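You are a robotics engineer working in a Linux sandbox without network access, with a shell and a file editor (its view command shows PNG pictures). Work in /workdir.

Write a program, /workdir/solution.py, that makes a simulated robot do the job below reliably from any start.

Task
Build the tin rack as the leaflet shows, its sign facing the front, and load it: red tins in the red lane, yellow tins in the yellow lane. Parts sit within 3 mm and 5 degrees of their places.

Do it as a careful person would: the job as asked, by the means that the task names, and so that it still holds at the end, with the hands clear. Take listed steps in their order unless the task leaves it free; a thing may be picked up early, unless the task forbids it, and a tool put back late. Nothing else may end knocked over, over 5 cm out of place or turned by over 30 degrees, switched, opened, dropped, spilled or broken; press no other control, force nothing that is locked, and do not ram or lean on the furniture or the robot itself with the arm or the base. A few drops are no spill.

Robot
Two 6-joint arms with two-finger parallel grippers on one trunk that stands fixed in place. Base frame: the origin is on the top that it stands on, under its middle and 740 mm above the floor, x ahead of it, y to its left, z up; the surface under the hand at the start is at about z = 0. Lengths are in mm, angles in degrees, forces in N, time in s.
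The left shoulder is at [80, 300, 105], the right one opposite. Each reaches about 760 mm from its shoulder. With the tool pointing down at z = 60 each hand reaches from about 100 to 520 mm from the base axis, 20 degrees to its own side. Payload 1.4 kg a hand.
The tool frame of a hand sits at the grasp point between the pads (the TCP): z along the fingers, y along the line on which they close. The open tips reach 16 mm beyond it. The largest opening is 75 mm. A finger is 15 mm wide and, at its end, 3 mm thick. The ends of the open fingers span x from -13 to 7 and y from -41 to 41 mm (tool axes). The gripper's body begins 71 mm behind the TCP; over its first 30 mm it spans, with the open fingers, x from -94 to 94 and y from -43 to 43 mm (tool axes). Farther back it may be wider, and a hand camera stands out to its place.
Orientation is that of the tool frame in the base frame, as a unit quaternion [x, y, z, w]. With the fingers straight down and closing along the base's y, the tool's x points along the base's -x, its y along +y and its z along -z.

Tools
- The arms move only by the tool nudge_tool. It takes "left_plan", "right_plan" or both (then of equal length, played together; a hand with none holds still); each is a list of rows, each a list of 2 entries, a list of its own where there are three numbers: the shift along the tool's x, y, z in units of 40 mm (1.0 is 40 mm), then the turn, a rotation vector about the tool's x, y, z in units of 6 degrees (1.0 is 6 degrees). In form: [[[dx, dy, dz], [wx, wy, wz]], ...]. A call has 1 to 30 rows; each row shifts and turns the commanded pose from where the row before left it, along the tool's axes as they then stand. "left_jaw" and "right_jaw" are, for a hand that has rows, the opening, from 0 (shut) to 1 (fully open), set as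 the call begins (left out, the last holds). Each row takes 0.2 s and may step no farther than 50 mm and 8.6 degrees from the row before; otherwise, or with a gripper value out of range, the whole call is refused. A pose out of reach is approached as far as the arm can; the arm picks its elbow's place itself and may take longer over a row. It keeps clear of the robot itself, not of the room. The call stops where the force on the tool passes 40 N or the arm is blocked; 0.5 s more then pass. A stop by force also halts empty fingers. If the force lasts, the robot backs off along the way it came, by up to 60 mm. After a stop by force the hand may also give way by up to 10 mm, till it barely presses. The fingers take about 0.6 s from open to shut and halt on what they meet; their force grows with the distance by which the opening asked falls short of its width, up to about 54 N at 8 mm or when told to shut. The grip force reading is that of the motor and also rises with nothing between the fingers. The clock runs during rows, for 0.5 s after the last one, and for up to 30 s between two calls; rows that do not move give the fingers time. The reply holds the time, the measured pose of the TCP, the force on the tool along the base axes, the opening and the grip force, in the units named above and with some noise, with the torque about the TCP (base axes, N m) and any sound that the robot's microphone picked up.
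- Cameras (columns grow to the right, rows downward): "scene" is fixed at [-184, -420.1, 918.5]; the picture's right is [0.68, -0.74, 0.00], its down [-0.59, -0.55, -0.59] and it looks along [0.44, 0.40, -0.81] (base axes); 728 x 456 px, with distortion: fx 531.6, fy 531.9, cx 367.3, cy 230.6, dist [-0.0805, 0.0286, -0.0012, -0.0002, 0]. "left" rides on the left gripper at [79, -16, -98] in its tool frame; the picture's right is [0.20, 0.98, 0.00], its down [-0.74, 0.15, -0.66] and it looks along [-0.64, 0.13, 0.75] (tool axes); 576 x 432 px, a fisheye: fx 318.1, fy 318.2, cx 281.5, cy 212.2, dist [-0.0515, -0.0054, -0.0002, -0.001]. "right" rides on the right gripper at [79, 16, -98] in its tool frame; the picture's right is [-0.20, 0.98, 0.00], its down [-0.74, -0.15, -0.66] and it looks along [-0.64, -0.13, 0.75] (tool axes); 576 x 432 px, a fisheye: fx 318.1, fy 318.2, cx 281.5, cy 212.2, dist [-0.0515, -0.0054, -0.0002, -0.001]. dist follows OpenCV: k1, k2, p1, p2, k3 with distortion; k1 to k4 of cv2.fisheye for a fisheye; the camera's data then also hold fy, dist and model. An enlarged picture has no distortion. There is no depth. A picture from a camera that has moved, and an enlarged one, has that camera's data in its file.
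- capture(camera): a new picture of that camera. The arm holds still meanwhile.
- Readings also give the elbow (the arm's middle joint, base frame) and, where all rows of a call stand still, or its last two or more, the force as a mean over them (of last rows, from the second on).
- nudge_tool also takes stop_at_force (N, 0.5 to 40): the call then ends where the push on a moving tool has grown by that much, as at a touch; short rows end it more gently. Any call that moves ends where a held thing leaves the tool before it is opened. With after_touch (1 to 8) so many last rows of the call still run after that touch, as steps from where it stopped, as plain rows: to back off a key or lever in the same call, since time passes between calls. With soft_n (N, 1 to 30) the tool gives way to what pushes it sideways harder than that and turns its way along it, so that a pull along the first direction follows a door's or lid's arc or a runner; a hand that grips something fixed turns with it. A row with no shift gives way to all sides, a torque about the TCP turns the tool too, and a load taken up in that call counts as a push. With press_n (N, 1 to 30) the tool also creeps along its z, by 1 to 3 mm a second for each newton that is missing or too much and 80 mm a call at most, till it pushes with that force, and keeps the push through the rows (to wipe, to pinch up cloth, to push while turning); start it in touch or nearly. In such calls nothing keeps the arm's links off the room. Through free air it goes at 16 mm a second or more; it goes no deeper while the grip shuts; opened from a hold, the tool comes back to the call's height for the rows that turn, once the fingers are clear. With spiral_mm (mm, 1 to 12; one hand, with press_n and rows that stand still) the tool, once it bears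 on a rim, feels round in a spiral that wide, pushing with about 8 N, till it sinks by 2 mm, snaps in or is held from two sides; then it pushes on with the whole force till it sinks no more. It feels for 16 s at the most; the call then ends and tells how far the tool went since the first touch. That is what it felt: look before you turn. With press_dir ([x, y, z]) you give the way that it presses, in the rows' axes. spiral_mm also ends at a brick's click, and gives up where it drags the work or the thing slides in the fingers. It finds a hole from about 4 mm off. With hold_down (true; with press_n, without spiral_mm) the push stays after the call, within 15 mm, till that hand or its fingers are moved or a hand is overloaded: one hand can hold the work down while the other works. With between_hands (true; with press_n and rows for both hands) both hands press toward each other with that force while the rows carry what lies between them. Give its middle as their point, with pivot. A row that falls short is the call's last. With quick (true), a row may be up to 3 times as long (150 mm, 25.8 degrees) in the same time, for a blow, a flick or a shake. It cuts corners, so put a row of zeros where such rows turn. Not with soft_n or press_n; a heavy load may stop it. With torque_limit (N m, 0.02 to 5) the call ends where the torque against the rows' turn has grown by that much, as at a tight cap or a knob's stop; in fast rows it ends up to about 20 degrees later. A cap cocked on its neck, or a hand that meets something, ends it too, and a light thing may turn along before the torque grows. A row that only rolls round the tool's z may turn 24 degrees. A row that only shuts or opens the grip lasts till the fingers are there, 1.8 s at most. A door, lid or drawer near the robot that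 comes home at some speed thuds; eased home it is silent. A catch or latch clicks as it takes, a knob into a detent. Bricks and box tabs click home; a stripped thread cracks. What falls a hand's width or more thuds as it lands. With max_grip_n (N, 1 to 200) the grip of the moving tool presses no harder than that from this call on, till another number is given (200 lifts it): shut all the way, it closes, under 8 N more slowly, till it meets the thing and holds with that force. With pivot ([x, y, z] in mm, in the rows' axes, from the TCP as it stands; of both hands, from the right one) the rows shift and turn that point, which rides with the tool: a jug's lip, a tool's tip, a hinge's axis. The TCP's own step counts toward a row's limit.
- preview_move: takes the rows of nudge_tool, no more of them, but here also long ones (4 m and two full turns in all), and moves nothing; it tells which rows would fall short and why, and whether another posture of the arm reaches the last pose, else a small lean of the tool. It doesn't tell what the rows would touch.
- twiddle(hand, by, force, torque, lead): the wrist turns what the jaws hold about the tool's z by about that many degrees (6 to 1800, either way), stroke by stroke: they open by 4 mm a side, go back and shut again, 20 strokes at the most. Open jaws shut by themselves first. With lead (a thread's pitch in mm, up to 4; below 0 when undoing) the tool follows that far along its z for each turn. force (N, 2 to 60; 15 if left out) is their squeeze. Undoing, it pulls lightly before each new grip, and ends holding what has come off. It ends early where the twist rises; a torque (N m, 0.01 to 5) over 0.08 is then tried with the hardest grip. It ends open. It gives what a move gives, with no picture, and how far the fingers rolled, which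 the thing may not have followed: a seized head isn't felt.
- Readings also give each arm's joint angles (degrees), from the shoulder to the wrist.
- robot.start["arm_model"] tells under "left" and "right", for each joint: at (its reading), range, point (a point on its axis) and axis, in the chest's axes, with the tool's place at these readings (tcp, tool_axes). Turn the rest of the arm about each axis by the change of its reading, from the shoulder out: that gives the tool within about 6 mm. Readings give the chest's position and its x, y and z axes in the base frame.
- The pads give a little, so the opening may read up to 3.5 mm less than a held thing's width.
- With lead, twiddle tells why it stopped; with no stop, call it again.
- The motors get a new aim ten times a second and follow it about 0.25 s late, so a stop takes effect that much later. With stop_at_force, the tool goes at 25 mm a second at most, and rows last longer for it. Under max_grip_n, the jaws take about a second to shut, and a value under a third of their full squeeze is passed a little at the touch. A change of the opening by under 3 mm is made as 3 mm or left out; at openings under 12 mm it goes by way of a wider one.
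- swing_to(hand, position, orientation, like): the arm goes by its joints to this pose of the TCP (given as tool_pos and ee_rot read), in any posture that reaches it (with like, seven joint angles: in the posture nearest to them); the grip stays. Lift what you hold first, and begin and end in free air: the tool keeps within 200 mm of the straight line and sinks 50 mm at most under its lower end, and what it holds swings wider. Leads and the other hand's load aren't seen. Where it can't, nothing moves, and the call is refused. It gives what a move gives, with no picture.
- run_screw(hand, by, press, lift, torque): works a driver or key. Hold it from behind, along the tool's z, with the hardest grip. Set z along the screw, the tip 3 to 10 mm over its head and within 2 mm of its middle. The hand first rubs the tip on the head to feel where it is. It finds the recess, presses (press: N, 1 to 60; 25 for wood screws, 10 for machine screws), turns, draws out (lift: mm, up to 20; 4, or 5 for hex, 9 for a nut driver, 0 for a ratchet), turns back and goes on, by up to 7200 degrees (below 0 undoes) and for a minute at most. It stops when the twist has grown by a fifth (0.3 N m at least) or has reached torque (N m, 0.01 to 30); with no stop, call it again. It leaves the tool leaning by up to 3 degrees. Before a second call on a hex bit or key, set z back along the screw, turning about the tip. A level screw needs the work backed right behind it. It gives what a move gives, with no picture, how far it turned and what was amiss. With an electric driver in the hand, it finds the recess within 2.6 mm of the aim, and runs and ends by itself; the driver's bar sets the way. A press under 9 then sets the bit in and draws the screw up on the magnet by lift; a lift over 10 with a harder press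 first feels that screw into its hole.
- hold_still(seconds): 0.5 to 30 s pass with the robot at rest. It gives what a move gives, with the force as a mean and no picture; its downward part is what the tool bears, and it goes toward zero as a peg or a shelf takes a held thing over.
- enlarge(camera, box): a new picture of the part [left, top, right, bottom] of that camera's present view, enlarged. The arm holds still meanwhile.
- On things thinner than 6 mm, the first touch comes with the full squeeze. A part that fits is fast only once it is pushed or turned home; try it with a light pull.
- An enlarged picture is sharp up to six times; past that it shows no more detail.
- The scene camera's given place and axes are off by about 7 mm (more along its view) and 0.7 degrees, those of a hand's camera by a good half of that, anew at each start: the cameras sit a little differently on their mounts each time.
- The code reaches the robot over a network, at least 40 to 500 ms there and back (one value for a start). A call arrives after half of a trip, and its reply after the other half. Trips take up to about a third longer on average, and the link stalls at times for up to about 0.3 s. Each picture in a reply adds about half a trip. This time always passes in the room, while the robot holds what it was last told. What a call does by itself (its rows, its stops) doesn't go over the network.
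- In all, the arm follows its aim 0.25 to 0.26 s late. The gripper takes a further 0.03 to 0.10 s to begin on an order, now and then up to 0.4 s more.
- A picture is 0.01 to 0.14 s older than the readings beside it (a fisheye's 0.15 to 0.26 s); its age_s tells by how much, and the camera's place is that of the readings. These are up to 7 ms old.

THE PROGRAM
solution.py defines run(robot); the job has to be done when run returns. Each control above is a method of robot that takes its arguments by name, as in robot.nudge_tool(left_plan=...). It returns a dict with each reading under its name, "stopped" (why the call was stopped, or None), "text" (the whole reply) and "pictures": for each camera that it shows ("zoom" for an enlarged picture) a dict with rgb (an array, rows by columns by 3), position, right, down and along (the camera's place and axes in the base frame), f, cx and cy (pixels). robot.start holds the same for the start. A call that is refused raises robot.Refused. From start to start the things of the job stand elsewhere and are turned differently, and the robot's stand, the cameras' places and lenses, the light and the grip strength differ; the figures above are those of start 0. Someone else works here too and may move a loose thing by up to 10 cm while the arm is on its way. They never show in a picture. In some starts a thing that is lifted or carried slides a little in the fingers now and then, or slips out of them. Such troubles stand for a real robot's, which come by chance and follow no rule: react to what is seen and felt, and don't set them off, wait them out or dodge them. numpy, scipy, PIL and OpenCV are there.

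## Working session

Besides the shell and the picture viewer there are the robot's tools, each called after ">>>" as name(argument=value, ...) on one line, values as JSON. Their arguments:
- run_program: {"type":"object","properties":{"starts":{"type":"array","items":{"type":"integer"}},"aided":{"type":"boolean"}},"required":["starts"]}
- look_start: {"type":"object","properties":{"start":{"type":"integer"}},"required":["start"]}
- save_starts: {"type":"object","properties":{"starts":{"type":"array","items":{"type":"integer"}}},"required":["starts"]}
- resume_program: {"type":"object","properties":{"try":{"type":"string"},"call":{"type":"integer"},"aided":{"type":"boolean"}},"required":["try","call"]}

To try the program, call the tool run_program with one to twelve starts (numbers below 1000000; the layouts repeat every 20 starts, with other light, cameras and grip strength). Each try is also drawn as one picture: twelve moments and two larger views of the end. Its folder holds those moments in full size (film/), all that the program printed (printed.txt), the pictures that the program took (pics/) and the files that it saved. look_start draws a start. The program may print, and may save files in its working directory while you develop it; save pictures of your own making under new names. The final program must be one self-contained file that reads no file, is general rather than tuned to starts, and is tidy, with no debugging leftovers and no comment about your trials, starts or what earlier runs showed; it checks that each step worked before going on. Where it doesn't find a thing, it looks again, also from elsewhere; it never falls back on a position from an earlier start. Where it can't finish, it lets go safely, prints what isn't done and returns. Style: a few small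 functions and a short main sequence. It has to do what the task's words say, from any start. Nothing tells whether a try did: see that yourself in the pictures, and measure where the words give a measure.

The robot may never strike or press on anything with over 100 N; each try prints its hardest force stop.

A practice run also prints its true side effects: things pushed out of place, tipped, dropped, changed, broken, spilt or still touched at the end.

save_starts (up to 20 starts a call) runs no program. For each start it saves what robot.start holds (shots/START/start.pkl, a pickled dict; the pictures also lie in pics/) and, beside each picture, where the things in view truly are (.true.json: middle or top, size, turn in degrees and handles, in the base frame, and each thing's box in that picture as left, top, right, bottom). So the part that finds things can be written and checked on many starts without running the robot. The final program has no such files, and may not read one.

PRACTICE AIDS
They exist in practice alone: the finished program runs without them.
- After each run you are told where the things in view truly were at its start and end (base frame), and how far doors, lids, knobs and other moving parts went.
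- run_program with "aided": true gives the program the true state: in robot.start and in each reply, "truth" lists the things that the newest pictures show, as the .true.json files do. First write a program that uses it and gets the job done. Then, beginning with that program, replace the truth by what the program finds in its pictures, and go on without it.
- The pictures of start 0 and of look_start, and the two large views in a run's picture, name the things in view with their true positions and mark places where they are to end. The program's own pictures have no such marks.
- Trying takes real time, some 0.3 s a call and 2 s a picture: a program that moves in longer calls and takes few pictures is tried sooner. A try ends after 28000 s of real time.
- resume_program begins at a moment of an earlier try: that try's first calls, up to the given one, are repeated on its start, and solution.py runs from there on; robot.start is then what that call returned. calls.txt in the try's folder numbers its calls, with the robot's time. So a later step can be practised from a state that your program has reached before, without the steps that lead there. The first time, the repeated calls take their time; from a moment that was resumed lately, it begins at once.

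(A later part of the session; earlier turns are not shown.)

```bash
cd /workdir; cat src/c_vision.py src/b_shapes.py
```

```text
# ---------------------------------------------------------------- pictures and edges

COLOURS = {"blue": [(-1, 1, 0.06), (0, 1, -0.14)],
           "green": [(-1, 0, 0.12), (0, -1, 0.16)],
           "red": [(1, 0.7, 0.36)],
           "yellow": [(-1.5, -1, 0.42), (1, 0, 0.0)],
           "brown": [(1, 0.45, 0.09), (0, -1, 0.26), (-1, -0.7, -0.3)],
           "wood": [(0, -1, 0.24), (1, 0, 0.02), (0, 1, -1.2)],
           "cream": [(1, 0, -0.08), (-1, 0, -0.35), (0, 1, -0.5), (0, -1, 0.0)]}
EDGE_NOISE, FIT_FLOOR = 0.8, np.diag([0.1, 0.1, 0.1, 0.04, 0.04, 0.04]) ** 2

# Of count edge samples in view, a share matches; support: that share for the direction that is least pinned down;
# cover: how much of the shape is in view.
Fit = namedtuple("Fit", "pose information gradient share support count cover")


def sample(image, uv):
    uv = uv.astype(np.float32)
    return cv2.remap(image, uv[..., 0], uv[..., 1], cv2.INTER_LINEAR, borderMode=cv2.BORDER_REPLICATE)


def likeness(rgb, colour):
    """From 0 to 1, how well pixels lie within a colour's bounds on log red over green and log blue over green."""
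    r, g, b = np.moveaxis(np.log(rgb + 2), -1, 0)
    inside = np.min([u * (r - g) + v * (b - g) - bound for u, v, bound in COLOURS[colour]], 0)
    return np.clip(inside / 0.08 + 0.5, 0, 1)


class Picture:
    """A picture of a hand camera, whole (fisheye) or enlarged (no distortion)."""

    def __init__(self, data, eye):
        self.eye = eye
        self.image = cv2.GaussianBlur(data["rgb"].astype(np.float32), (0, 0), 0.7)
        self.f, self.centre = np.array([data["f"], data.get("fy", data["f"])]), np.array([data["cx"], data["cy"]])
        self.dist = data["dist"] if data.get("model") == "fisheye" else None
        self.pose = shift(*data["position"])
        self.pose[:3, :3] = Rot.from_matrix(np.c_[data["right"], data["down"], data["along"]]).as_matrix()

    def project(self, points):
        r = np.hypot(points[..., 0], points[..., 1]) + 1e-9
        a = np.minimum(np.arctan2(r, points[..., 2]), 1.4)
        radius = np.tan(a) if self.dist is None else a * np.polyval(np.r_[self.dist[::-1], 1], a * a)
        return points[..., :2] * (radius / r)[..., None] * self.f + self.centre

    def shows(self, points):
        uv = self.project(points)
        inside = (uv > 4).all(-1) & (uv < np.array(self.image.shape[1::-1]) - 5).all(-1)
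        return inside & (points[..., 2] > 0.54 * np.linalg.norm(points, axis=-1))


def hidden(points, solids):
    """Which points, in the camera's frame, lie behind one of the solids: (pose, planes, margin) each."""
    covered = np.zeros(len(points), bool)
    for T, planes, margin in solids:
        normals = planes[:, :3] @ T[:3, :3].T
        at_lens = planes[:, 3] - normals @ T[:3, 3] - margin
        slope = points @ normals.T + 1e-12
        reach = -at_lens / slope
        covered |= np.where(slope < 0, reach, 0).max(1) < np.minimum(np.where(slope > 0, reach, 1).min(1), 1)
    return covered


def facing_edges(picture, shape, M):
    """The edge samples that would show if nothing were in the way, with the shape at M in the camera's frame."""
    edges = shape.edges
    to_lens = inv(M)[:3, 3] - edges[:, :3]
    scale = picture.f[0] / (to_lens ** 2).sum(1)
    a, b = (to_lens * edges[:, 6:9]).sum(1) * scale, (to_lens * edges[:, 9:]).sum(1) * scale
    edges = edges[(a * b <= 0) | (np.minimum(a, b) > 3)]
    own = [] if shape.name == "hand" else [(M, planes, -0.4) for planes in shape.solids]
    return edges[~hidden(apply(M, edges[:, :3]), own)]


def seen_edges(picture, shape, M, solids):
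    edges = facing_edges(picture, shape, M)
    edges = edges[picture.shows(apply(M, edges[:, :3]))]
    return edges[~hidden(apply(M, edges[:, :3]), solids)]


def edge_motion(picture, M, edges):
    """Each edge sample's pixel, the way along and across it, and how a small move of the shape shifts it across."""
    points = apply(M, edges[:, :3])
    uv = picture.project(points)
    G = np.stack([picture.project(points + 0.1 * M[:3, i]) - uv for i in range(3)], -1) * 10
    along = np.einsum("nij,nj->ni", G, edges[:, 3:6])
    along /= np.linalg.norm(along, axis=1, keepdims=True) + 1e-9
    across = along[:, ::-1] * [-1, 1]
    g = np.einsum("ni,nij->nj", across, G)
    return uv, along, across, np.c_[g, np.radians(np.cross(edges[:, :3], g))]


def edge_profiles(picture, shape, M, edges, reach, step):
    """Contrast across each edge sample, counting only where the shape's colour is on the inner side."""
    uv, along, across, J = edge_motion(picture, M, edges)
    offsets = np.arange(-reach - step, reach + 1.1 * step, step)
    line = uv[:, None] + offsets[:, None] * across[:, None]
    colours = sum(sample(picture.image, line + a * along[:, None]) for a in (-1.5, 0, 1.5)) / 3
    contrast = np.linalg.norm(colours[:, 2:] - colours[:, :-2], axis=2) / (2 * step)
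    if shape.painted:
        to_lens, faces = inv(M)[:3, 3] - edges[:, :3], (edges[:, 6:9], edges[:, 9:])
        outline = (to_lens * faces[0]).sum(1) * (to_lens * faces[1]).sum(1) < 0
        outward = (J[:, :3] * sum(n / np.linalg.norm(n, axis=1, keepdims=True) for n in faces)).sum(1) * outline
        before, after = (likeness(sample(picture.image, line[:, 1:-1] + d * across[:, None]), shape.colour)
                         for d in (-2, 2))
        coloured = np.maximum(before * (outward >= 0)[:, None], after * (outward <= 0)[:, None])
        contrast *= np.where(abs(edges[:, :1]) < shape.painted, 0.1 + 0.9 * coloured, 0.5)
    return offsets[1:-1], contrast, J


def search_pose(picture, shape, guess, cov, solids, rng):
    """The pose with the most contrast along the shape's edges, among ever closer random draws."""
    M, root, W = guess, np.linalg.cholesky(cov), inv(cov)
    for _ in range(6):
        edges = seen_edges(picture, shape, M, solids)
        edges = edges[::len(edges) // 250 + 1]
        if len(edges) < 8:
            break
        _, contrast, J = edge_profiles(picture, shape, M, edges, 60, 1.0)
        spread = np.sqrt(((J @ root) ** 2).sum(1).mean())
        if spread < 0.5:
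            break
        blur = np.clip(spread / 4, 0.7, 4)
        gain = cv2.GaussianBlur(contrast / (contrast + 8), (1, 2 * int(3 * blur) + 1)[::-1], blur)
        gain -= cv2.blur(gain, (2 * int(4 * blur) + 5, 1))
        draws = np.vstack([np.zeros(6), rng.standard_normal((3000, 6)) @ root.T])
        score = gain[np.arange(len(J)), np.clip(np.rint(draws @ J.T).astype(int) + 60, 0, 120)].mean(1)
        total = draws + vector_of(inv(guess) @ M)
        M = M @ pose_of(draws[np.argmax(score - 0.002 / blur * ((total @ W) * total).sum(1))])
        root = root @ np.linalg.cholesky(inv(np.eye(6) + root.T @ J.T @ J @ root / len(J) / (0.3 * spread) ** 2))
    return M


def refine_pose(picture, shape, M, guess, cov, solids):
    """Robust least squares from the shape's edges to the nearest edges of the picture."""
    W = inv(cov)
    for reach in (4, 3, 2, 2):
        edges = seen_edges(picture, shape, M, solids)
        if len(edges) < 8:
            return Fit(guess, np.zeros((6, 6)), np.zeros(6), 0.0, 0.0, 0, 0.0)
        offsets, contrast, J = edge_profiles(picture, shape, M, edges, reach + 1, 0.5)
        inner = contrast[:, 1:-1]
        peaks = inner * (inner >= contrast[:, :-2]) * (inner >= contrast[:, 2:])
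        k = (peaks * np.exp(-0.5 * (offsets[1:-1] / reach) ** 2)).argmax(1) + 1
        a, b, c = (contrast[np.arange(len(k)), k + i] for i in (-1, 0, 1))
        found = offsets[k] + np.clip(0.25 * (a - c) / np.minimum(a - 2 * b + c, -1e-6), -0.5, 0.5)
        strength = b / (b + 8) * (peaks.max(1) > 2.5)
        step, start = np.zeros(6), vector_of(inv(guess) @ M)
        for _ in range(6):
            w = strength / (1 + ((found - J @ step) / (0.25 * reach + 0.1)) ** 2) ** 2 / EDGE_NOISE ** 2
            H = J.T @ (J * w[:, None])
            step = np.linalg.solve(H + W, J.T @ (w * found) - W @ start)
        M = M @ pose_of(step)
    error = found - J @ step
    within = max(1.6 if shape.round else 1, 0.3 * np.median(np.linalg.norm(J[:, :3], axis=1)))
    hits = (abs(error) < within) & (strength > 0)
    floor = 1.5 * np.mean(J[:, :3] ** 2) * np.eye(6)
    support = eigh(J[hits].T @ J[hits] + floor, J.T @ J + floor, eigvals_only=True)[0]
    cover = len(edges) / len(facing_edges(picture, shape, M))
    return Fit(M, H, J.T @ (w * error), hits.mean(), support, len(edges), cover)


def merit(fit):
    return (2 * fit.share + fit.support) / 3 * fit.cover ** 0.3


def surprise(fit, guess, cov):
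    """The square of the fit's distance from the guess, in standard deviations."""
    off = vector_of(inv(guess) @ fit.pose)
    return off @ inv(cov + 9 * FIT_FLOOR) @ off


def sound(fit, least, sure=0.95):
    """Enough edges match, and either they pin the pose down in every direction or nearly all of them match."""
    return fit.count >= 20 and fit.share >= least and (fit.support >= 0.3 or fit.share >= sure)


def fit_shape(picture, shape, guess, cov, solids):
    """The best of several fits. With a wide doubt they set out from poses drawn at random.

    Long edges match anywhere along their length, so a poor fit is also slid along the shape's axes.
    """
    refine = lambda start: refine_pose(picture, shape, start, guess, cov, solids)
    fine = lambda fit: min(fit.share, fit.support + 0.3) >= 0.86
    rng, fits, wide = np.random.default_rng(0), [refine(guess)], np.trace(cov[3:, 3:]) > 100
    while len(fits) < 2 or len(fits) < (24 if wide else 5) and not any(map(fine, fits)):
        start = guess @ pose_of(rng.multivariate_normal(np.zeros(6), cov)) if wide and len(fits) > 1 else guess
        fits.append(refine(search_pose(picture, shape, start, cov * (0.3 if wide else 1), solids, rng)))
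    best = max(fits, key=merit)
    for axis in (X, Y):
        if best.count and not fine(best):
            slides = np.arange(3, 3 * np.sqrt(axis @ cov[:3, :3] @ axis) + 1, 3)
            fits = [refine(best.pose @ shift(*way * slide * axis)) for slide in slides for way in (1, -1)]
            best = max([best] + fits, key=lambda fit: merit(fit) - 0.003 * surprise(fit, guess, cov))
    return best


def sightings(picture, camera, solids, colour, patches, level):
    """Places and headings, best first, where rectangles (y, length, width) at a height stand out in a colour."""
    xs, ys = np.arange(60, 740, 4), np.arange(-640, 700, 4)
    points = apply(inv(camera), corners(xs, ys, [level]))
    likely = likeness(sample(picture.image, picture.project(points).reshape(len(xs), -1, 2)), colour)
    clear = picture.shows(points) & ~hidden(points, solids) & (np.linalg.norm(points, axis=1) < 700)
    view = np.where(clear.reshape(likely.shape), likely, 0.25).astype(np.float32)
    near, scores = corners(*[np.arange(-180, 181, 4)] * 2, [0]), []
    for yaw in range(0, 180, 5):
        x, y, _ = apply(turn(Z, -yaw), near).T.reshape(3, 91, 91)
        outside = np.min([np.maximum(abs(x) - length / 2, abs(y - at) - width / 2) for at, length, width in patches], 0)
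        inner, ring = outside <= 0, (outside > 5) & (outside < 18)
        scores.append(cv2.filter2D(view, -1, inner / inner.sum() - ring / ring.sum()))
    best, yaws, found = np.max(scores, 0), 5 * np.argmax(scores, 0), []
    while best.max() > 0.25 and len(found) < 6:
        i, j = np.unravel_index(best.argmax(), best.shape)
        found.append(shift(xs[i], ys[j]) @ turn(Z, yaws[i, j]))
        x, y, _ = abs(apply(inv(found[-1]), corners(xs, ys, [0])).T.reshape(3, *best.shape))
        best[(x < 0.7 * patches[0][1]) & (y < max(0.7 * patches[0][2], 20))] = 0
    return found


# ---------------------------------------------------------------- shapes of the parts

TOP, BOARD, PITCH, WALL_Y, RAMP_Y, SIGN_Y = 21.0, 9.0, 80.0, 9.5, 5.5, -111.85
FOOT, TAB, LOW, HIGH, NOTCH = 3.0, 9.3, 59.2, 83.0, 92.0
RAMP_LOW, RAMP_HIGH, TIN_R, LABEL_R, LABEL = 16.0, 32.0, 26.5, 26.0, 30.5
SLOPE = (RAMP_HIGH - RAMP_LOW) / 152
RIM_R, RIM_X, BEAD = 26.5, 35.0, 1.3
FINGER_FRONT = [(6.07, 3.56, 12), (6.32, 4.8, 4), (6.58, 6.18, -5), (6.83, 7.7, -14), (7.08, 11.25, -23),
                (7.33, 14.72, -32), (7.59, 18.21, -41), (7.84, 21.69, -50)]
FINGER_BACK = [(-9.52, 12), (-14.87, 6), (-19.75, 0), (-25.05, -8), (-30.44, -16), (-37.53, -26)]
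FINGER_CUTS = [(-7, 3, 16), (-20, 5.5, 0), (-29, 7.7, -14), (-48, 18, -40), (-80, 25, -68)]


def hull(points):
    """The bounding planes (outward normal, offset) of the convex solid round the points."""
    return np.unique(ConvexHull(points).equations.round(5), axis=0)


def corners(xs, ys, zs):
    return np.array([(x, y, z) for x in xs for y in ys for z in zs], float)


def dots(a, b, step):
    n = max(1, int(np.linalg.norm(np.subtract(b, a)) / step))
    return a + (np.arange(n)[:, None] + 0.5) / n * np.subtract(b, a)


class Shape:
    """A thing in its own frame: x along its length, z up.

    edges: rows of point, direction and the normals of the two faces that meet there, each as long
    as its face is wide. solids: convex pieces. rim: points for keeping clear. painted: how far from
    its middle the faces have its colour.
    """

    def __init__(self, name, colour=None):
        self.name, self.colour, self.painted, self.round, self.thickness = name, colour, 0.0, False, 0.0
        self.edges, self.solids, self.rim = np.zeros((0, 12)), [], np.zeros((0, 3))

    def edge(self, a, b, face, other, step=3.0):
        along = np.subtract(b, a) / np.linalg.norm(np.subtract(b, a))
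        self.edges = np.vstack([self.edges] + [np.r_[p, along, face, other] for p in dots(a, b, step)])

    def outline(self, x0, x1, y0, y1, z):
        ring = [(x0, y0, z), (x1, y0, z), (x1, y1, z), (x0, y1, z)]
        for a, b in zip(ring, ring[1:] + ring[:1]):
            self.edge(a, b, 99 * Z, 99 * Z, 4.0)

    def solid(self, points):
        self.solids.append(hull(points))
        self.rim = np.vstack([self.rim, points])
        return self

    def foot(self, length, inset):
        """The tapered lowest millimetres of a part that goes into the base. Its edges count only as outlines."""
        signs = np.array([(-1, -1, 0), (1, -1, 0), (1, 1, 0), (-1, 1, 0)])
        upper = signs * (length / 2, self.thickness / 2, 0) + FOOT * Z
        lower = upper - signs * (*inset, 0) - FOOT * Z
        for i, out in enumerate((-X, -Y, X, Y)):
            taper = (FOOT * out - inset[i % 2] * Z) / 99
            self.edge(upper[i - 1], upper[i], 9 * out, taper)
            self.edge(lower[i - 1], lower[i], -Z, taper)
        return self.solid(np.vstack([upper, lower]))

    def add(self, other, T):
        turned = (other.edges.reshape(-1, 4, 3) @ T[:3, :3].T).reshape(-1, 12)
        self.edges = np.vstack([self.edges, turned + np.r_[T[:3, 3], np.zeros(9)]])
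        self.solids += [planes @ inv(T) for planes in other.solids]
        self.rim = np.vstack([self.rim, apply(T, other.rim)])


def prism(name, colour, profile, thickness, pieces):
    """A board cut to an anticlockwise profile in x and z; pieces are convex parts of that profile."""
    shape, half = Shape(name, colour), thickness / 2 * Y
    shape.painted, shape.thickness = 0.0 if colour == "cream" else np.inf, thickness
    ring = np.array([(x, 0, z) for x, z in profile], float)
    sides = np.roll(ring, -1, 0) - ring
    faces = np.cross(Y, sides)
    for i, (a, side, face) in enumerate(zip(ring, sides, faces)):
        if np.linalg.norm(side) > 5 and not a[2] == a[2] + side[2] == FOOT:
            for s in (-1, 1):
                shape.edge(a + s * half, a + side + s * half, 25 * s * Y, face * thickness / np.linalg.norm(face))
        sharp = np.cross(sides[i - 1], side)[1] < -0.5 * np.linalg.norm(side) * np.linalg.norm(sides[i - 1])
        if sharp and a[2] != FOOT:
            shape.edge(a - 0.8 * half, a + 0.8 * half, faces[i - 1], face, 2.0)
        shape.rim = np.vstack([shape.rim, dots(a - half, a + side - half, 20), dots(a + half, a + side + half, 20)])
    for piece in pieces:
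        shape.solid([(x, y, z) for x, z in piece for y in (-half[1], half[1])])
    return shape


def notch(x, mouth, depth):
    """A notch with a lead-in, run through from +x to -x when it is cut downward (depth below 0)."""
    s = -np.sign(depth)
    side = [(5.3, mouth), (3.45, mouth - s * 4), (3.45, mouth + depth)]
    return [(x + s * w, z) for w, z in side] + [(x - s * w, z) for w, z in side[::-1]]


def box2(x0, x1, z0, z1):
    return [(x0, z0), (x1, z0), (x1, z1), (x0, z1)]


def base_shape():
    shape = Shape("base", "blue").solid(corners((-100, 100), (-122, 122), (0, TOP)))
    shape.thickness = PITCH - 35.4
    shape.rim = np.vstack([corners((-100, 100), np.linspace(-122, 122, 13), (0, TOP)),
                           corners(range(-80, 81, 20), (-122, 122), (0, TOP))])
    shape.outline(-100, 100, -122.2, 122, TOP)
    shape.outline(-70.6, 70.6, SIGN_Y - 1.8, SIGN_Y + 1.8, TOP)
    for x in (-PITCH, 0, PITCH):
        shape.outline(x - 3.4, x + 3.4, WALL_Y - 85.9, WALL_Y + 85.9, TOP)
    for x in (-PITCH / 2, PITCH / 2):
        shape.outline(x - 17.7, x + 17.7, RAMP_Y - 76.7, RAMP_Y + 76.7, TOP)
        shape.outline(x - 30.2, x + 30.2, -102.9, -76.5, TOP)
    return shape


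def wall_shape():
    profile = ([(-85, FOOT), (85, FOOT), (85, TAB), (105, TAB), (105, HIGH)] + notch(NOTCH, HIGH, -12)
               + [(74, HIGH), (-66, LOW)] + notch(-NOTCH, LOW, -12) + [(-105, LOW), (-105, TAB), (-85, TAB)])
    pieces = [box2(-85, 85, FOOT, TAB + 1), box2(-105, 105, TAB, LOW),
              [(-66, LOW), (105, LOW - 1), (105, HIGH), (74, HIGH)]]
    return prism("wall", "wood", profile, 6, pieces).foot(170, (1.5, 1.5))


def bar_shape():
    notches = [point for x in (-PITCH, 0, PITCH) for point in notch(x, 0, 16)]
    return prism("cross bar", "green", [(-98, 0)] + notches + [(98, 0), (98, 36), (-98, 36)], 6, [box2(-98, 98, 0, 36)])


def sign_shape():
    return prism("sign", "cream", box2(-70, 70, FOOT, 36), 3, [box2(-70, 70, FOOT, 36)]).foot(140, (1.5, 0.7))


def ramp_shape():
    profile = [(-76, FOOT), (76, FOOT), (76, RAMP_HIGH), (-76, RAMP_LOW)]
    return prism("ramp", "brown", profile, 34, [profile]).foot(152, (1.5, 1.5))


def tin_shape(colour):
    """A tin about its middle; its edges are those of the paper label and the outlines of its two beads."""
    shape = Shape(colour + " tin", colour)
    shape.painted, shape.round, shape.thickness = LABEL + 1, True, 2 * TIN_R
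    out = [np.array([0, np.cos(a), np.sin(a)]) for a in np.radians(np.arange(0, 360, 7.5))]
    for before, n, after in zip(np.roll(out, 1, 0), out, np.roll(out, -1, 0)):
        shape.edge(LABEL_R * n - LABEL * X, LABEL_R * n + LABEL * X, (before + n) / 99, (n + after) / 99)
        for s in (-1, 1):
            shape.edge(LABEL_R * n + s * LABEL * X, LABEL_R * after + s * LABEL * X, 8 * n, 8 * n)
            across = [np.cos(a) * n + np.sin(a) * s * X for a in np.radians(np.arange(-15, 76, 15))]
            for inner, m, outer in zip(across[::2], across[1::2], across[2::2]):
                point = (RIM_R - BEAD) * n + (RIM_X - BEAD) * s * X + BEAD * m
                shape.edge(point + before - after, point + after - before, inner / 99, outer / 99, 9.0)
    return shape.solid([LABEL_R * n + x * X for n in out[::3] for x in (-35, 35)])


def board_shape(loaded):
    """The parts board with its rails, bare or with the six plates standing in them."""
    shape = Shape("parts board", "green").solid(corners((-140, 140), (-135, 135), (0, BOARD)))
    shape.outline(-140, 140, -135, 135, BOARD)
    for plate, y in PLATES:
        shape.solid(corners((-60, 60), (y - 8, y + 8), (0, BOARD + (20 if plate is WALL else 12))))
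        if loaded:
            shape.add(plate, shift(0, y, BOARD))
    return shape


@lru_cache(None)
def hand_shape(opening):
    """The gripper in the tool frame; its edges are the fingers' outlines."""
    shape = Shape("hand")
    for s in (-1, 1):
        front = [(x, s * (opening / 2 + t), z) for x, t, z in FINGER_FRONT]
        back = [(x, s * (opening / 2 + 0.7), z) for x, z in FINGER_BACK]
        for line in (front, back):
            for a, b in zip(line, line[1:]):
                shape.edge(a, b, 0 * Z, 0 * Z, 2.5)
        cuts = [corners((x, 7), (s * opening / 2, s * (opening / 2 + t)), [z]) for x, t, z in FINGER_CUTS]
        for a, b in zip(cuts, cuts[1:]):
            shape.solid(np.vstack([a, (a + b) / 2, b]))
    shape.solid(corners((-86, -40, 8), (-50, -25, 0, 25, 50), (-68, -110)))
    shape.rim = np.vstack([shape.rim, CAMERA_BOX, corners((-80, -8), (-35, 35), (-150, -200))])
    return shape


CAMERA_BOX = corners((65, 95), (-30, 0, 30), (-84, -112))
BASE, WALL, BAR, SIGN, RAMP = base_shape(), wall_shape(), bar_shape(), sign_shape(), ramp_shape()
TINS = {colour: tin_shape(colour) for colour in ("red", "yellow")}
PLATES = [(SIGN, -115), (BAR, -69), (BAR, -23), (WALL, 23), (WALL, 69), (WALL, 115)]
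KIT, BARE_BOARD = board_shape(True), board_shape(False)
```

View /workdir/runs/047_start107/film.png

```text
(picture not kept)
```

View /workdir/runs/047_start111/film.png

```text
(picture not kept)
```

```bash
cd /workdir; ls runs/047_start107/pics/*.png | sed 's/.*\///' | tr '\n' ' '; echo; awk '$2>490 && $2<660' runs/047_start107/calls.txt | grep -v preview | awk '{printf "%s:%s:%s ", $1,$2,$4}'; echo; cat runs/047_start107/pics/$(ls runs/047_start107/pics | grep json | sed -n 100p)
```

```text
000_left.png 000_right.png 000_scene.png 006_left.png 010_left.png 014_left.png 017_left.png 021_left.png 025_right.png 028_right.png 033_right.png 036_right.png 040_right.png 044_left.png 046_left.png 066_left.png 070_left.png 072_left.png 091_left.png 097_right.png 103_right.png 105_right.png 113_zoom.png 114_right.png 123_right.png 129_right.png 131_right.png 138_zoom.png 139_right.png 145_zoom.png 146_right.png 151_zoom.png 152_right.png 159_zoom.png 160_right.png 163_zoom.png 165_right.png 170_right.png 176_right.png 178_right.png 185_zoom.png 186_right.png 194_right.png 200_right.png 202_right.png 209_zoom.png 210_right.png 215_zoom.png 216_right.png 224_zoom.png 225_right.png 228_zoom.png 229_right.png 235_left.png 237_left.png 244_zoom.png 245_left.png 251_zoom.png 252_left.png 259_zoom.png 260_left.png 263_zoom.png 264_left.png 270_left.png 272_left.png 279_zoom.png 280_left.png 286_zoom.png 287_left.png 296_zoom.png 297_left.png 300_zoom.png 301_left.png 306_left.png 308_left.png 316_zoom.png 317_left.png 321_zoom.png 322_left.png 333_zoom.png 334_left.png 337_zoom.png 338_left.png 341_left.png 343_left.png 351_zoom.png 352_left.png 357_zoom.png 358_left.png 364_zoom.png 365_left.png 368_zoom.png 369_left.png 373_left.png 375_left.png 382_zoom.png 383_left.png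 385_zoom.png 386_left.png 390_zoom.png 391_left.png 395_zoom.png 396_left.png 399_left.png 401_left.png 408_zoom.png 409_left.png 414_zoom.png 415_left.png 418_zoom.png 419_left.png 421_zoom.png 422_left.png 431_zoom.png 432_left.png 436_zoom.png 437_left.png 443_right.png 445_right.png 453_right.png 457_right.png 468_right.png 471_right.png 475_right.png 477_right.png 483_right.png 488_right.png 492_right.png 501_right.png 504_right.png 507_right.png 509_right.png 515_right.png 518_right.png 530_right.png 533_right.png 536_right.png 538_right.png 545_right.png 549_right.png 559_right.png 562_right.png 565_right.png 567_right.png 574_right.png 577_right.png 588_right.png 591_right.png 595_right.png 597_right.png 603_right.png 608_right.png 612_right.png 619_right.png 622_right.png 628_zoom.png 629_zoom.png 
329:490.6:nudge_tool 330:490.8:capture 331:492.7:nudge_tool 332:492.9:capture 333:494.5:nudge_tool 334:495.8:nudge_tool 335:497.1:nudge_tool 336:498.6:nudge_tool 338:502.9:nudge_tool 339:503.1:enlarge 340:503.8:capture 341:506.0:nudge_tool 342:506.2:enlarge 343:506.8:capture 344:509.0:nudge_tool 345:510.8:nudge_tool 346:512.5:nudge_tool 347:512.7:enlarge 348:513.3:capture 349:515.3:nudge_tool 350:517.0:nudge_tool 351:517.2:enlarge 352:517.9:capture 354:522.7:nudge_tool 355:522.9:capture 356:524.8:nudge_tool 357:525.0:capture 358:526.5:nudge_tool 359:527.8:nudge_tool 360:529.2:nudge_tool 361:530.7:nudge_tool 363:535.1:nudge_tool 364:535.3:enlarge 365:535.7:capture 366:537.9:nudge_tool 367:539.6:nudge_tool 368:541.3:nudge_tool 369:541.5:enlarge 370:541.9:capture 371:546.6:nudge_tool 372:548.4:nudge_tool 373:548.6:enlarge 374:549.0:capture 375:551.2:nudge_tool 376:551.4:enlarge 377:551.8:capture 378:556.8:nudge_tool 379:558.5:nudge_tool 380:560.2:nudge_tool 381:561.9:nudge_tool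 382:563.7:nudge_tool 383:565.4:nudge_tool 384:567.1:nudge_tool 385:568.8:nudge_tool 386:569.0:enlarge 387:569.5:capture 388:573.1:nudge_tool 389:574.8:nudge_tool 390:575.0:enlarge 391:575.5:capture 393:581.7:nudge_tool 395:588.6:nudge_tool 396:589.6:nudge_tool 397:589.8:capture 398:591.9:nudge_tool 399:592.1:capture 400:593.6:nudge_tool 401:594.9:nudge_tool 402:596.8:nudge_tool 404:604.4:nudge_tool 405:605.5:nudge_tool 406:605.7:capture 407:608.6:nudge_tool 408:610.3:nudge_tool 409:612.1:nudge_tool 410:612.3:capture 411:614.8:nudge_tool 412:616.5:nudge_tool 413:618.3:nudge_tool 414:620.0:nudge_tool 415:621.7:nudge_tool 416:623.4:nudge_tool 417:625.1:nudge_tool 418:626.9:nudge_tool 419:628.6:nudge_tool 420:630.3:nudge_tool 421:630.5:capture 422:633.0:nudge_tool 423:634.7:nudge_tool 424:634.9:capture 426:640.2:nudge_tool 427:640.4:capture 428:642.3:nudge_tool 429:642.5:capture 430:644.1:nudge_tool 431:646.0:nudge_tool 432:647.9:nudge_tool 434:651.2:nudge_tool 435:651.4:capture 436:654.0:nudge_tool 437:655.8:nudge_tool 438:657.5:nudge_tool 439:659.2:nudge_tool 440:659.5:capture 
{"position": [283.1, -328.7, 394.5], "right": [-0.7877, 0.006, -0.6161], "down": [-0.5775, 0.3411, 0.7417], "along": [0.2146, 0.94, -0.2651], "f": 461.5, "cx": -88.6, "cy": 575.0, "age_s": 0.235}
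```

```bash
cd /workdir; ls runs/047_start111/pics/*.png | sed 's/.*\///' | head -80 | tr '\n' ' '; echo; awk '$2>190 && $2<420' runs/047_start111/calls.txt | grep -v preview | awk '{printf "%s:%s:%s ", $1,$2,$4}'; cat devrun.py; cat build.py
```

```text
000_left.png 000_right.png 000_scene.png 006_left.png 010_left.png 014_left.png 017_left.png 021_left.png 025_right.png 028_right.png 032_right.png 035_right.png 039_right.png 043_right.png 047_right.png 054_left.png 056_left.png 076_left.png 080_left.png 082_left.png 103_right.png 109_left.png 115_right.png 119_right.png 125_left.png 129_right.png 133_right.png 139_left.png 145_right.png 149_right.png 155_left.png 159_right.png 162_right.png 169_left.png 175_right.png 178_right.png 184_left.png 188_right.png 191_right.png 197_left.png 199_left.png 205_right.png 209_right.png 214_right.png 216_right.png 222_zoom.png 223_right.png 229_zoom.png 230_right.png 237_zoom.png 238_right.png 241_zoom.png 242_right.png 248_right.png 251_right.png 255_right.png 258_right.png 264_left.png 269_right.png 272_right.png 275_right.png 279_right.png 282_right.png 286_right.png 289_right.png 294_left.png 300_right.png 303_right.png 306_right.png 309_right.png 313_right.png 318_left.png 323_right.png 327_right.png 330_right.png 334_right.png 337_right.png 342_left.png 348_right.png 351_right.png 
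94:194.6:nudge_tool 95:194.8:capture 97:203.7:nudge_tool 99:207.3:nudge_tool 100:207.4:capture 102:217.0:nudge_tool 103:217.1:capture 105:224.7:nudge_tool 106:226.7:nudge_tool 107:226.9:capture 109:242.9:nudge_tool 111:245.7:nudge_tool 112:245.8:capture 114:259.9:nudge_tool 116:265.7:nudge_tool 117:265.8:capture 119:274.2:nudge_tool 120:274.3:capture 122:285.4:nudge_tool 124:289.9:nudge_tool 125:290.0:capture 127:305.4:nudge_tool 128:305.5:capture 130:317.4:nudge_tool 131:317.5:capture 133:329.9:nudge_tool 135:336.8:nudge_tool 136:339.5:nudge_tool 137:339.6:capture 139:355.9:nudge_tool 141:358.5:nudge_tool 142:358.6:capture 144:367.8:nudge_tool 145:367.9:capture 147:375.9:nudge_tool 149:379.7:nudge_tool 150:379.8:capture 152:394.8:nudge_tool 153:394.9:capture 155:398.4:nudge_tool 156:398.6:capture 158:417.2:nudge_tool # ---- development helpers (never in the final file)
import pickle, time
np.set_printoptions(precision=2,suppress=True,linewidth=170)
LOG=open('log.txt','w')
def log(*a): print(*a,file=LOG,flush=True)
def truth_pose(t):
    n=t['name']; c=np.array(t['centre'],float); yaw=t['yaw']; z0=t['foot_top_z'][0]
    if n=='tin rack base': return BASE, shift(c[0],c[1],z0)@turn(Z,yaw)
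    if n=='lane wall': return WALL, shift(c[0],c[1],z0)@turn(Z,yaw+90)
    if n=='cross bar': return BAR, shift(c[0],c[1],z0)@turn(Z,yaw)
    if n=='rack sign': return SIGN, shift(c[0],c[1],z0)@turn(Z,yaw)
    if n=='lane ramp': return RAMP, shift(c[0],c[1],c[2]-16)@turn(Z,yaw+90)
    if n=='tomato paste tin': return TINS['red'], shift(*c)@turn(Z,yaw)
    if n=='chilli paste tin': return TINS['yellow'], shift(*c)@turn(Z,yaw)
    return None,None
_n=[0,None,None,0]
_measure=World.measure
_init=Picture.__init__
def _pinit(self,data,eye):
    _init(self,data,eye); self.data=data
Picture.__init__=_pinit
def _m(self,thing,picture):
    eye=picture.eye; guess,cov=self.expect(eye,thing); bl=self.blockers(eye,thing)
    t0=time.process_time()
    f=_measure(self,thing,picture)
    if _n[1] is not picture:
        _n[0]+=1; _n[1]=picture; _n[3]=0
        im=cv2.resize(picture.data['rgb'][...,::-1],None,fx=1.5,fy=1.5,interpolation=cv2.INTER_CUBIC)
        _n[2]=(255*(im/255.)**0.7).astype(np.uint8)
    e=seen_edges(picture,thing.shape,f.pose,bl)
    for u,v in picture.project(apply(f.pose,e[:,:3])):
        cv2.circle(_n[2],(int((u+0.5)*24-8),int((v+0.5)*24-8)),9,(0,255,0) if f.share>=0.6 else (0,0,255),-1,cv2.LINE_AA,4)
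    cv2.imwrite(f'o{_n[0]:03d}.jpg',_n[2],[1,88])
    pickle.dump(dict(pic=picture.data,name=thing.shape.name,guess=guess,cov=cov,blockers=bl,pose=f.pose,opening=eye.opening),open(f'm{_n[0]:03d}_{_n[3]}.pkl','wb')); _n[3]+=1
    log(f'  o{_n[0]:03d} {eye.side[0]} {thing.shape.name:10s} {f.share:.2f}/{f.support:.2f}/{f.count} d',vector_of(inv(guess)@f.pose),'s',np.sqrt(np.diag(cov)),f'{time.process_time()-t0:.1f}s')
    return f
World.measure=_m
class Spy:
    def __init__(s,robot): s.r=robot; s.n=0; s.spent={}; s.t0=time.time(); s.start=robot.start; s.Refused=robot.Refused
    def __getattr__(s,name):
        f=getattr(s.r,name)
        def call(**k):
            t0=time.time(); r=f(**k); s.n+=1; s.spent[name]=s.spent.get(name,0)+time.time()-t0
            if 'time' in r and name not in('capture','enlarge'): s.last=r
            if 'truth' in r: s.truth=r['truth']
            if name not in('capture','enlarge','preview_move'):
                side='left' if 'left_plan' in k else 'right'
                o={a:(np.round(b,1).tolist() if not isinstance(b,str) else b) for a,b in k.items() if 'plan' not in a}
                extra=' '.join(l for l in r['text'].split('\n') if l.split(':')[0] not in s.start and 'mean force' not in l and 'joints allow' not in l)
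                log(f"#{s.n} {r['time']:.0f}s {side[0]} {len(k.get(side+'_plan',[]))} {o or ''} p",np.array(r[side+'_tool_pos']).round(1),'f',np.array(r.get(side+'_mean force',r[side+'_wrist_force'])).round(),'q',np.array(r[side+'_joint angles'])[[0,1,3,4,5,6]].round().astype(int),'g',r[side+'_finger_gap'],r['stopped'] or '',extra[:300])
            return r
        return call

# ---- checkpoints
import copyreg, os, glob, io
def _shape_named(n,o): return hand_shape(o) if n=='hand' else globals()[n]if n in globals() else TINS[n]
class _P(pickle.Pickler):
    def persistent_id(s,o):
        if isinstance(o,Spy): return ('robot',0)
        if isinstance(o,Shape):
            for n,v in list(globals().items())+list(TINS.items()):
                if v is o: return (n,0)
            return ('hand',75)
def checkpoint(tag,world,state):
    with open(f'ck_{tag}_{world.robot.n}.pkl','wb') as f: _P(f).dump((world,state))
    log('== checkpoint',tag,'call',world.robot.n,'real',round(time.time()-world.robot.t0),{k[:4]:round(v) for k,v in world.robot.spent.items()})
def restore(path,robot):
    class U(pickle.Unpickler):
        def persistent_load(s,k): return robot if k[0]=='robot' else _shape_named(*k)
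        def find_class(s,m,n): return globals()[n] if n in('World','Arm','Part','Picture','Step','Seat') else super().find_class(m,n)
    world,state=U(open(path,'rb')).load()
    for a in world.arms: a.shape=hand_shape(round(a.opening*2)/2)
    return world,state
import sys as _sys, types as _types
_mod=_types.ModuleType('devsol'); _sys.modules['devsol']=_mod
for _c in (World,Arm,Part,Picture): _c.__module__='devsol'; setattr(_mod,_c.__name__,_c)
_st={}
def trouble(step,mishap):
    _st['n']+=1; _st['all']+=1; print('  step',_st['k'],'call',_st['world'].robot.n,mishap)
    checkpoint(f"{_st['k']}m{_st['n']}",_st['world'],(_st['found'],_st['k']))
    if _st['n']>=_st['cfg'].get('mishaps',9): raise KeyboardInterrupt
def run(robot):
    robot=Spy(robot)
    cfg=eval(open('/workdir/cfg.txt').read())
    if cfg.get('resume'):
        path=glob.glob('/workdir/runs/%s*/ck_%s_*.pkl'%cfg['resume'])[0]
        world,(found,k0)=restore(path,robot); world.__dict__.setdefault('leaflet',[450,world.base.pose()[1,3]]); robot.n=int(path.split('_')[-1][:-4])
        if 'm' in str(cfg['resume'][1]):
            real=advance
            def once(step): globals()['advance']=real; raise Mishap('resumed')
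            globals()['advance']=once
    else:
        world=World(robot); found=survey(world); k0=0
        for p in world.parts: log(p.shape.name,vector_of(p.pose()))
    steps=leaflet(world,*found); _st.update(world=world,found=found,cfg=cfg,all=0)
    try:
        for k,step in enumerate(steps):
            if k0<=k<cfg.get('until',99) and k not in cfg.get('skip',()):
                _st.update(k=k,n=0); checkpoint(k,world,(found,k))
                try: do(step)
                except KeyboardInterrupt:
                    back_off(world)
                    if any(a.load for a in world.arms) or _st['all']>=14 or not world.base.known: raise
                    print('SKIPPED step',k)
    except (KeyboardInterrupt,Mishap) as e: print('STOPPED at step',k,e); return
    checkpoint(min(cfg.get('until',99),len(steps)),world,(found,cfg.get('until',99)))
    if 'until' not in cfg:
        try: secure(steps)
        except Mishap as e: print('SECURE',e)
        withdraw(world)
    print('done, real',round(time.time()-robot.t0))
import sys,glob,re
parts=sorted(f for f in glob.glob('/workdir/src/[a-x]_*.py'))
s=''.join(open(f).read() for f in parts)
open('/workdir/core.py','w').write(s)
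if sys.argv[1:]==['final']:
    s=''.join(l for l in s.splitlines(True) if not re.match(r'\s*(if .*: )?log\(',l))
    assert not re.search(r'(?<![\w.])(log|trouble)\(',s)
else:
    for extra in sys.argv[1:]: s+='\n'+open(extra).read()
open('/workdir/solution.py','w').write(s)
```

```bash
cd /workdir; P=runs/047_start107/pics; python3 mont.py v/a.png 4 0.62 0.8 $P/399_left.png $P/401_left.png $P/408_zoom.png $P/409_left.png $P/414_zoom.png $P/415_left.png $P/418_zoom.png $P/419_left.png $P/421_zoom.png $P/422_left.png $P/431_zoom.png $P/432_left.png $P/436_zoom.png $P/437_left.png $P/628_zoom.png $P/629_zoom.png; cat mont.py
```

```text
import sys,cv2,numpy as np
def mont(files,out,cols=2,scale=1.0,gamma=1.0):
    ims=[cv2.imread(f) if isinstance(f,str) else f for f in files]
    h=max(i.shape[0] for i in ims); w=max(i.shape[1] for i in ims)
    ims=[cv2.copyMakeBorder(i,0,h-i.shape[0],0,w-i.shape[1],cv2.BORDER_CONSTANT) for i in ims]
    while len(ims)%cols: ims.append(ims[0]*0)
    m=np.vstack([np.hstack(ims[j:j+cols]) for j in range(0,len(ims),cols)])
    if gamma!=1: m=(255*(m/255.)**gamma).astype(np.uint8)
    if scale!=1: m=cv2.resize(m,None,fx=scale,fy=scale,interpolation=cv2.INTER_AREA)
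    cv2.imwrite(out,m)
if __name__=='__main__':
    mont(sys.argv[5:],sys.argv[1],int(sys.argv[2]),float(sys.argv[3]),float(sys.argv[4]))
```

View /workdir/v/a.png

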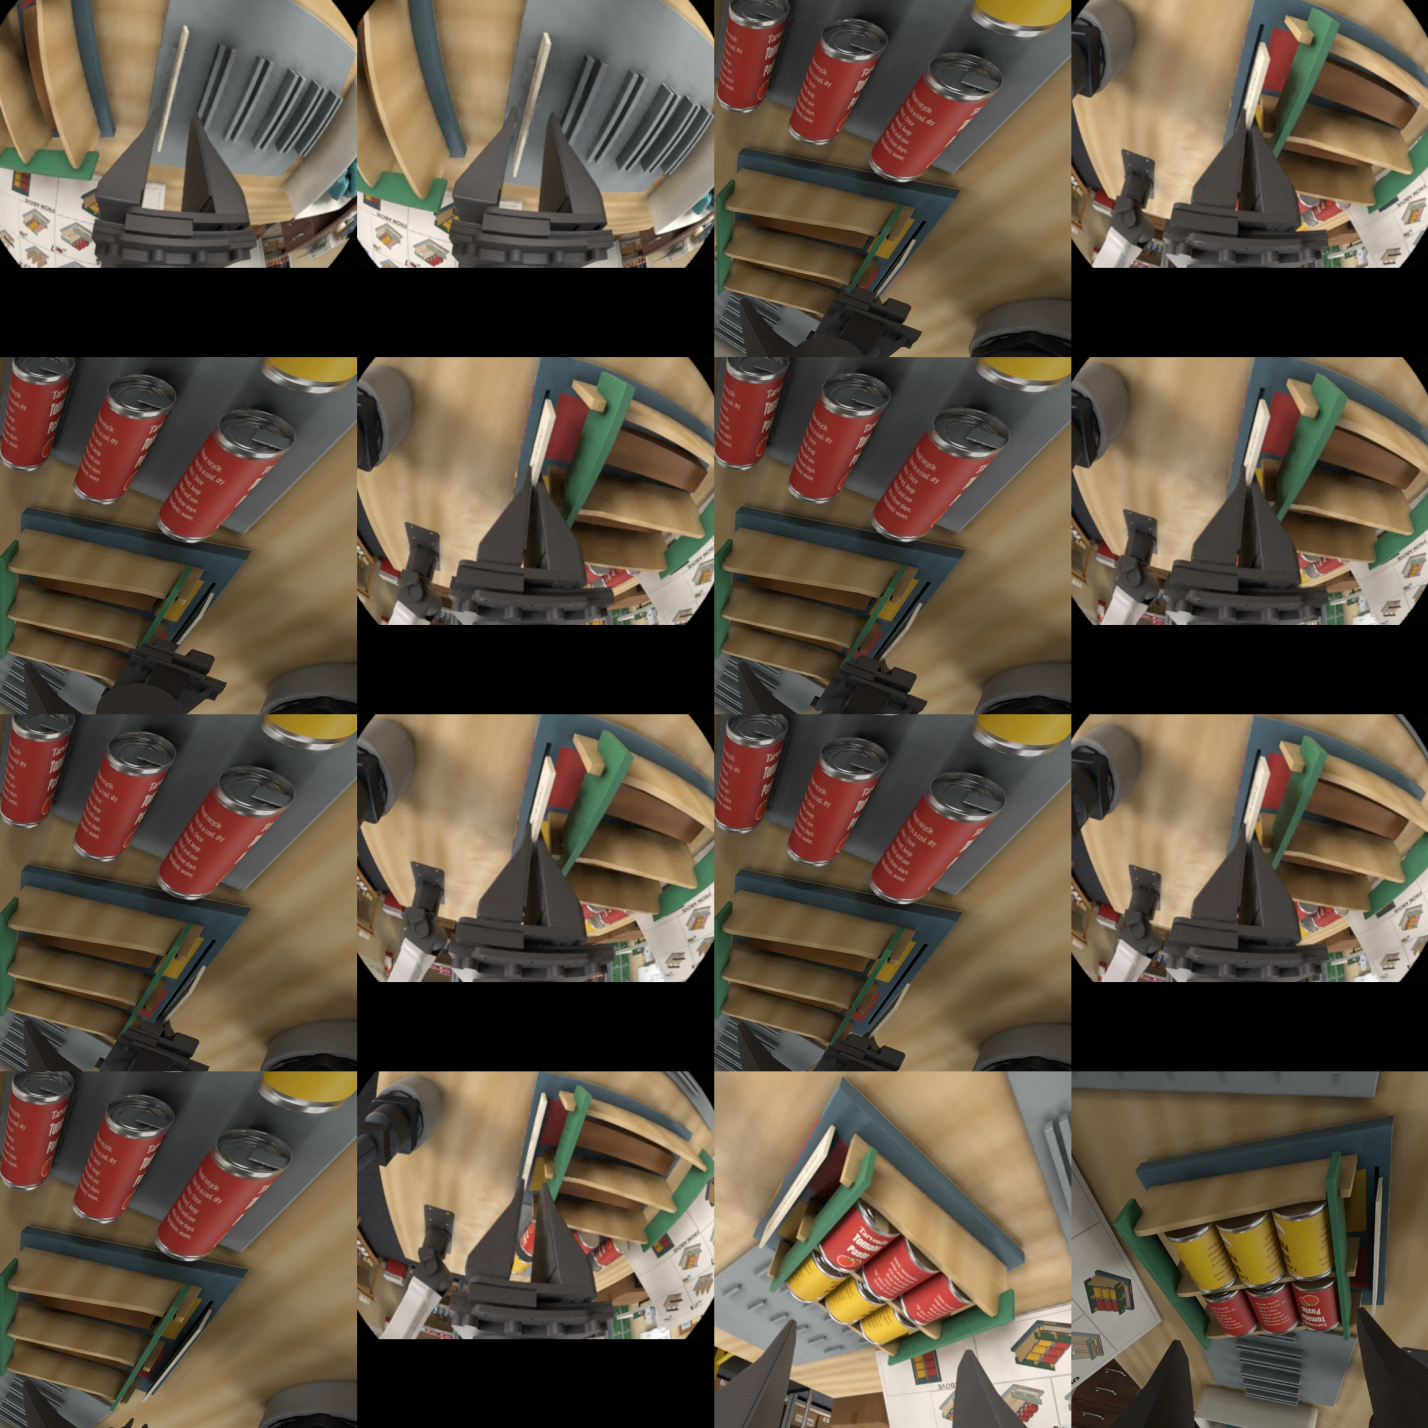

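```bash
cd /workdir; P=runs/047_start111/pics; python3 mont.py v/a.png 5 0.5 0.8 $P/035_right.png $P/039_right.png $P/043_right.png $P/047_right.png $P/054_left.png $P/056_left.png $P/076_left.png $P/080_left.png $P/082_left.png $P/103_right.png $P/109_left.png $P/115_right.png $P/119_right.png $P/125_left.png $P/129_right.png $P/197_left.png $P/199_left.png $P/205_right.png $P/209_right.png $P/214_right.png $P/242_right.png $P/248_right.png $P/251_right.png $P/255_right.png $P/258_right.png
```

```text
(no output)
```

View /workdir/v/a.png

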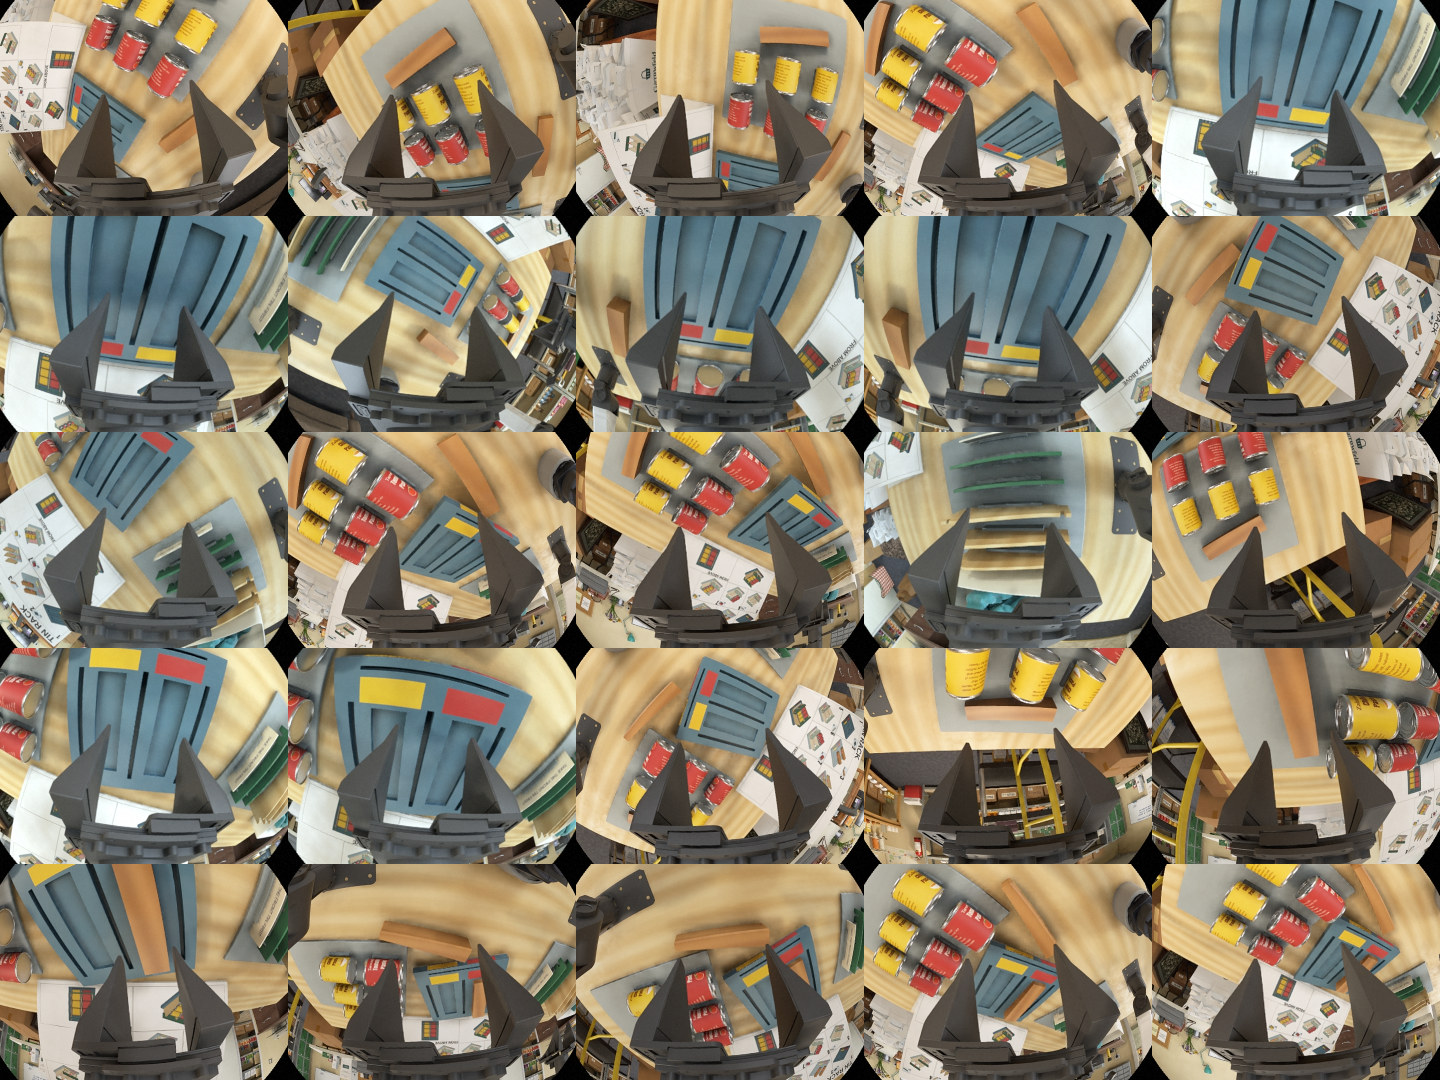

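```bash
cd /workdir; P=runs/047_start111/pics; python3 mont.py v/a.png 3 0.9 0.8 $P/047_right.png $P/076_left.png $P/103_right.png $P/115_right.png $P/205_right.png $P/248_right.png; sed -n 40,96p runs/047_start111/calls.txt | grep -v preview | awk '{printf "%s:%s:%s ", $1,$2,$4}'; python3 mont.py v/b.png 2 1 1 runs/047_start111/film/02* runs/047_start111/film/03*
```

```text
40:83.7:nudge_tool 42:86.6:nudge_tool 43:86.8:capture 44:88.6:nudge_tool 45:88.8:capture 46:90.2:nudge_tool 47:92.0:nudge_tool 48:94.0:nudge_tool 49:95.9:nudge_tool 50:97.7:nudge_tool 51:100.4:nudge_tool 52:103.2:nudge_tool 53:105.9:nudge_tool 54:107.8:nudge_tool 55:109.5:nudge_tool 56:110.8:nudge_tool 57:112.4:nudge_tool 59:115.8:nudge_tool 60:116.0:capture 62:122.4:nudge_tool 63:122.5:capture 64:124.6:nudge_tool 65:124.8:capture 66:126.2:nudge_tool 67:128.0:nudge_tool 68:130.0:nudge_tool 69:131.9:nudge_tool 70:133.7:nudge_tool 71:135.6:nudge_tool 72:137.4:nudge_tool 73:139.3:nudge_tool 74:141.2:nudge_tool 75:143.3:nudge_tool 76:144.6:nudge_tool 77:146.3:nudge_tool 79:152.1:nudge_tool 81:154.9:nudge_tool 82:155.1:capture 84:168.0:nudge_tool 86:170.6:nudge_tool 87:170.7:capture 89:183.7:nudge_tool 91:186.7:nudge_tool 92:186.8:capture 94:194.6:nudge_tool 95:194.8:capture 
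```

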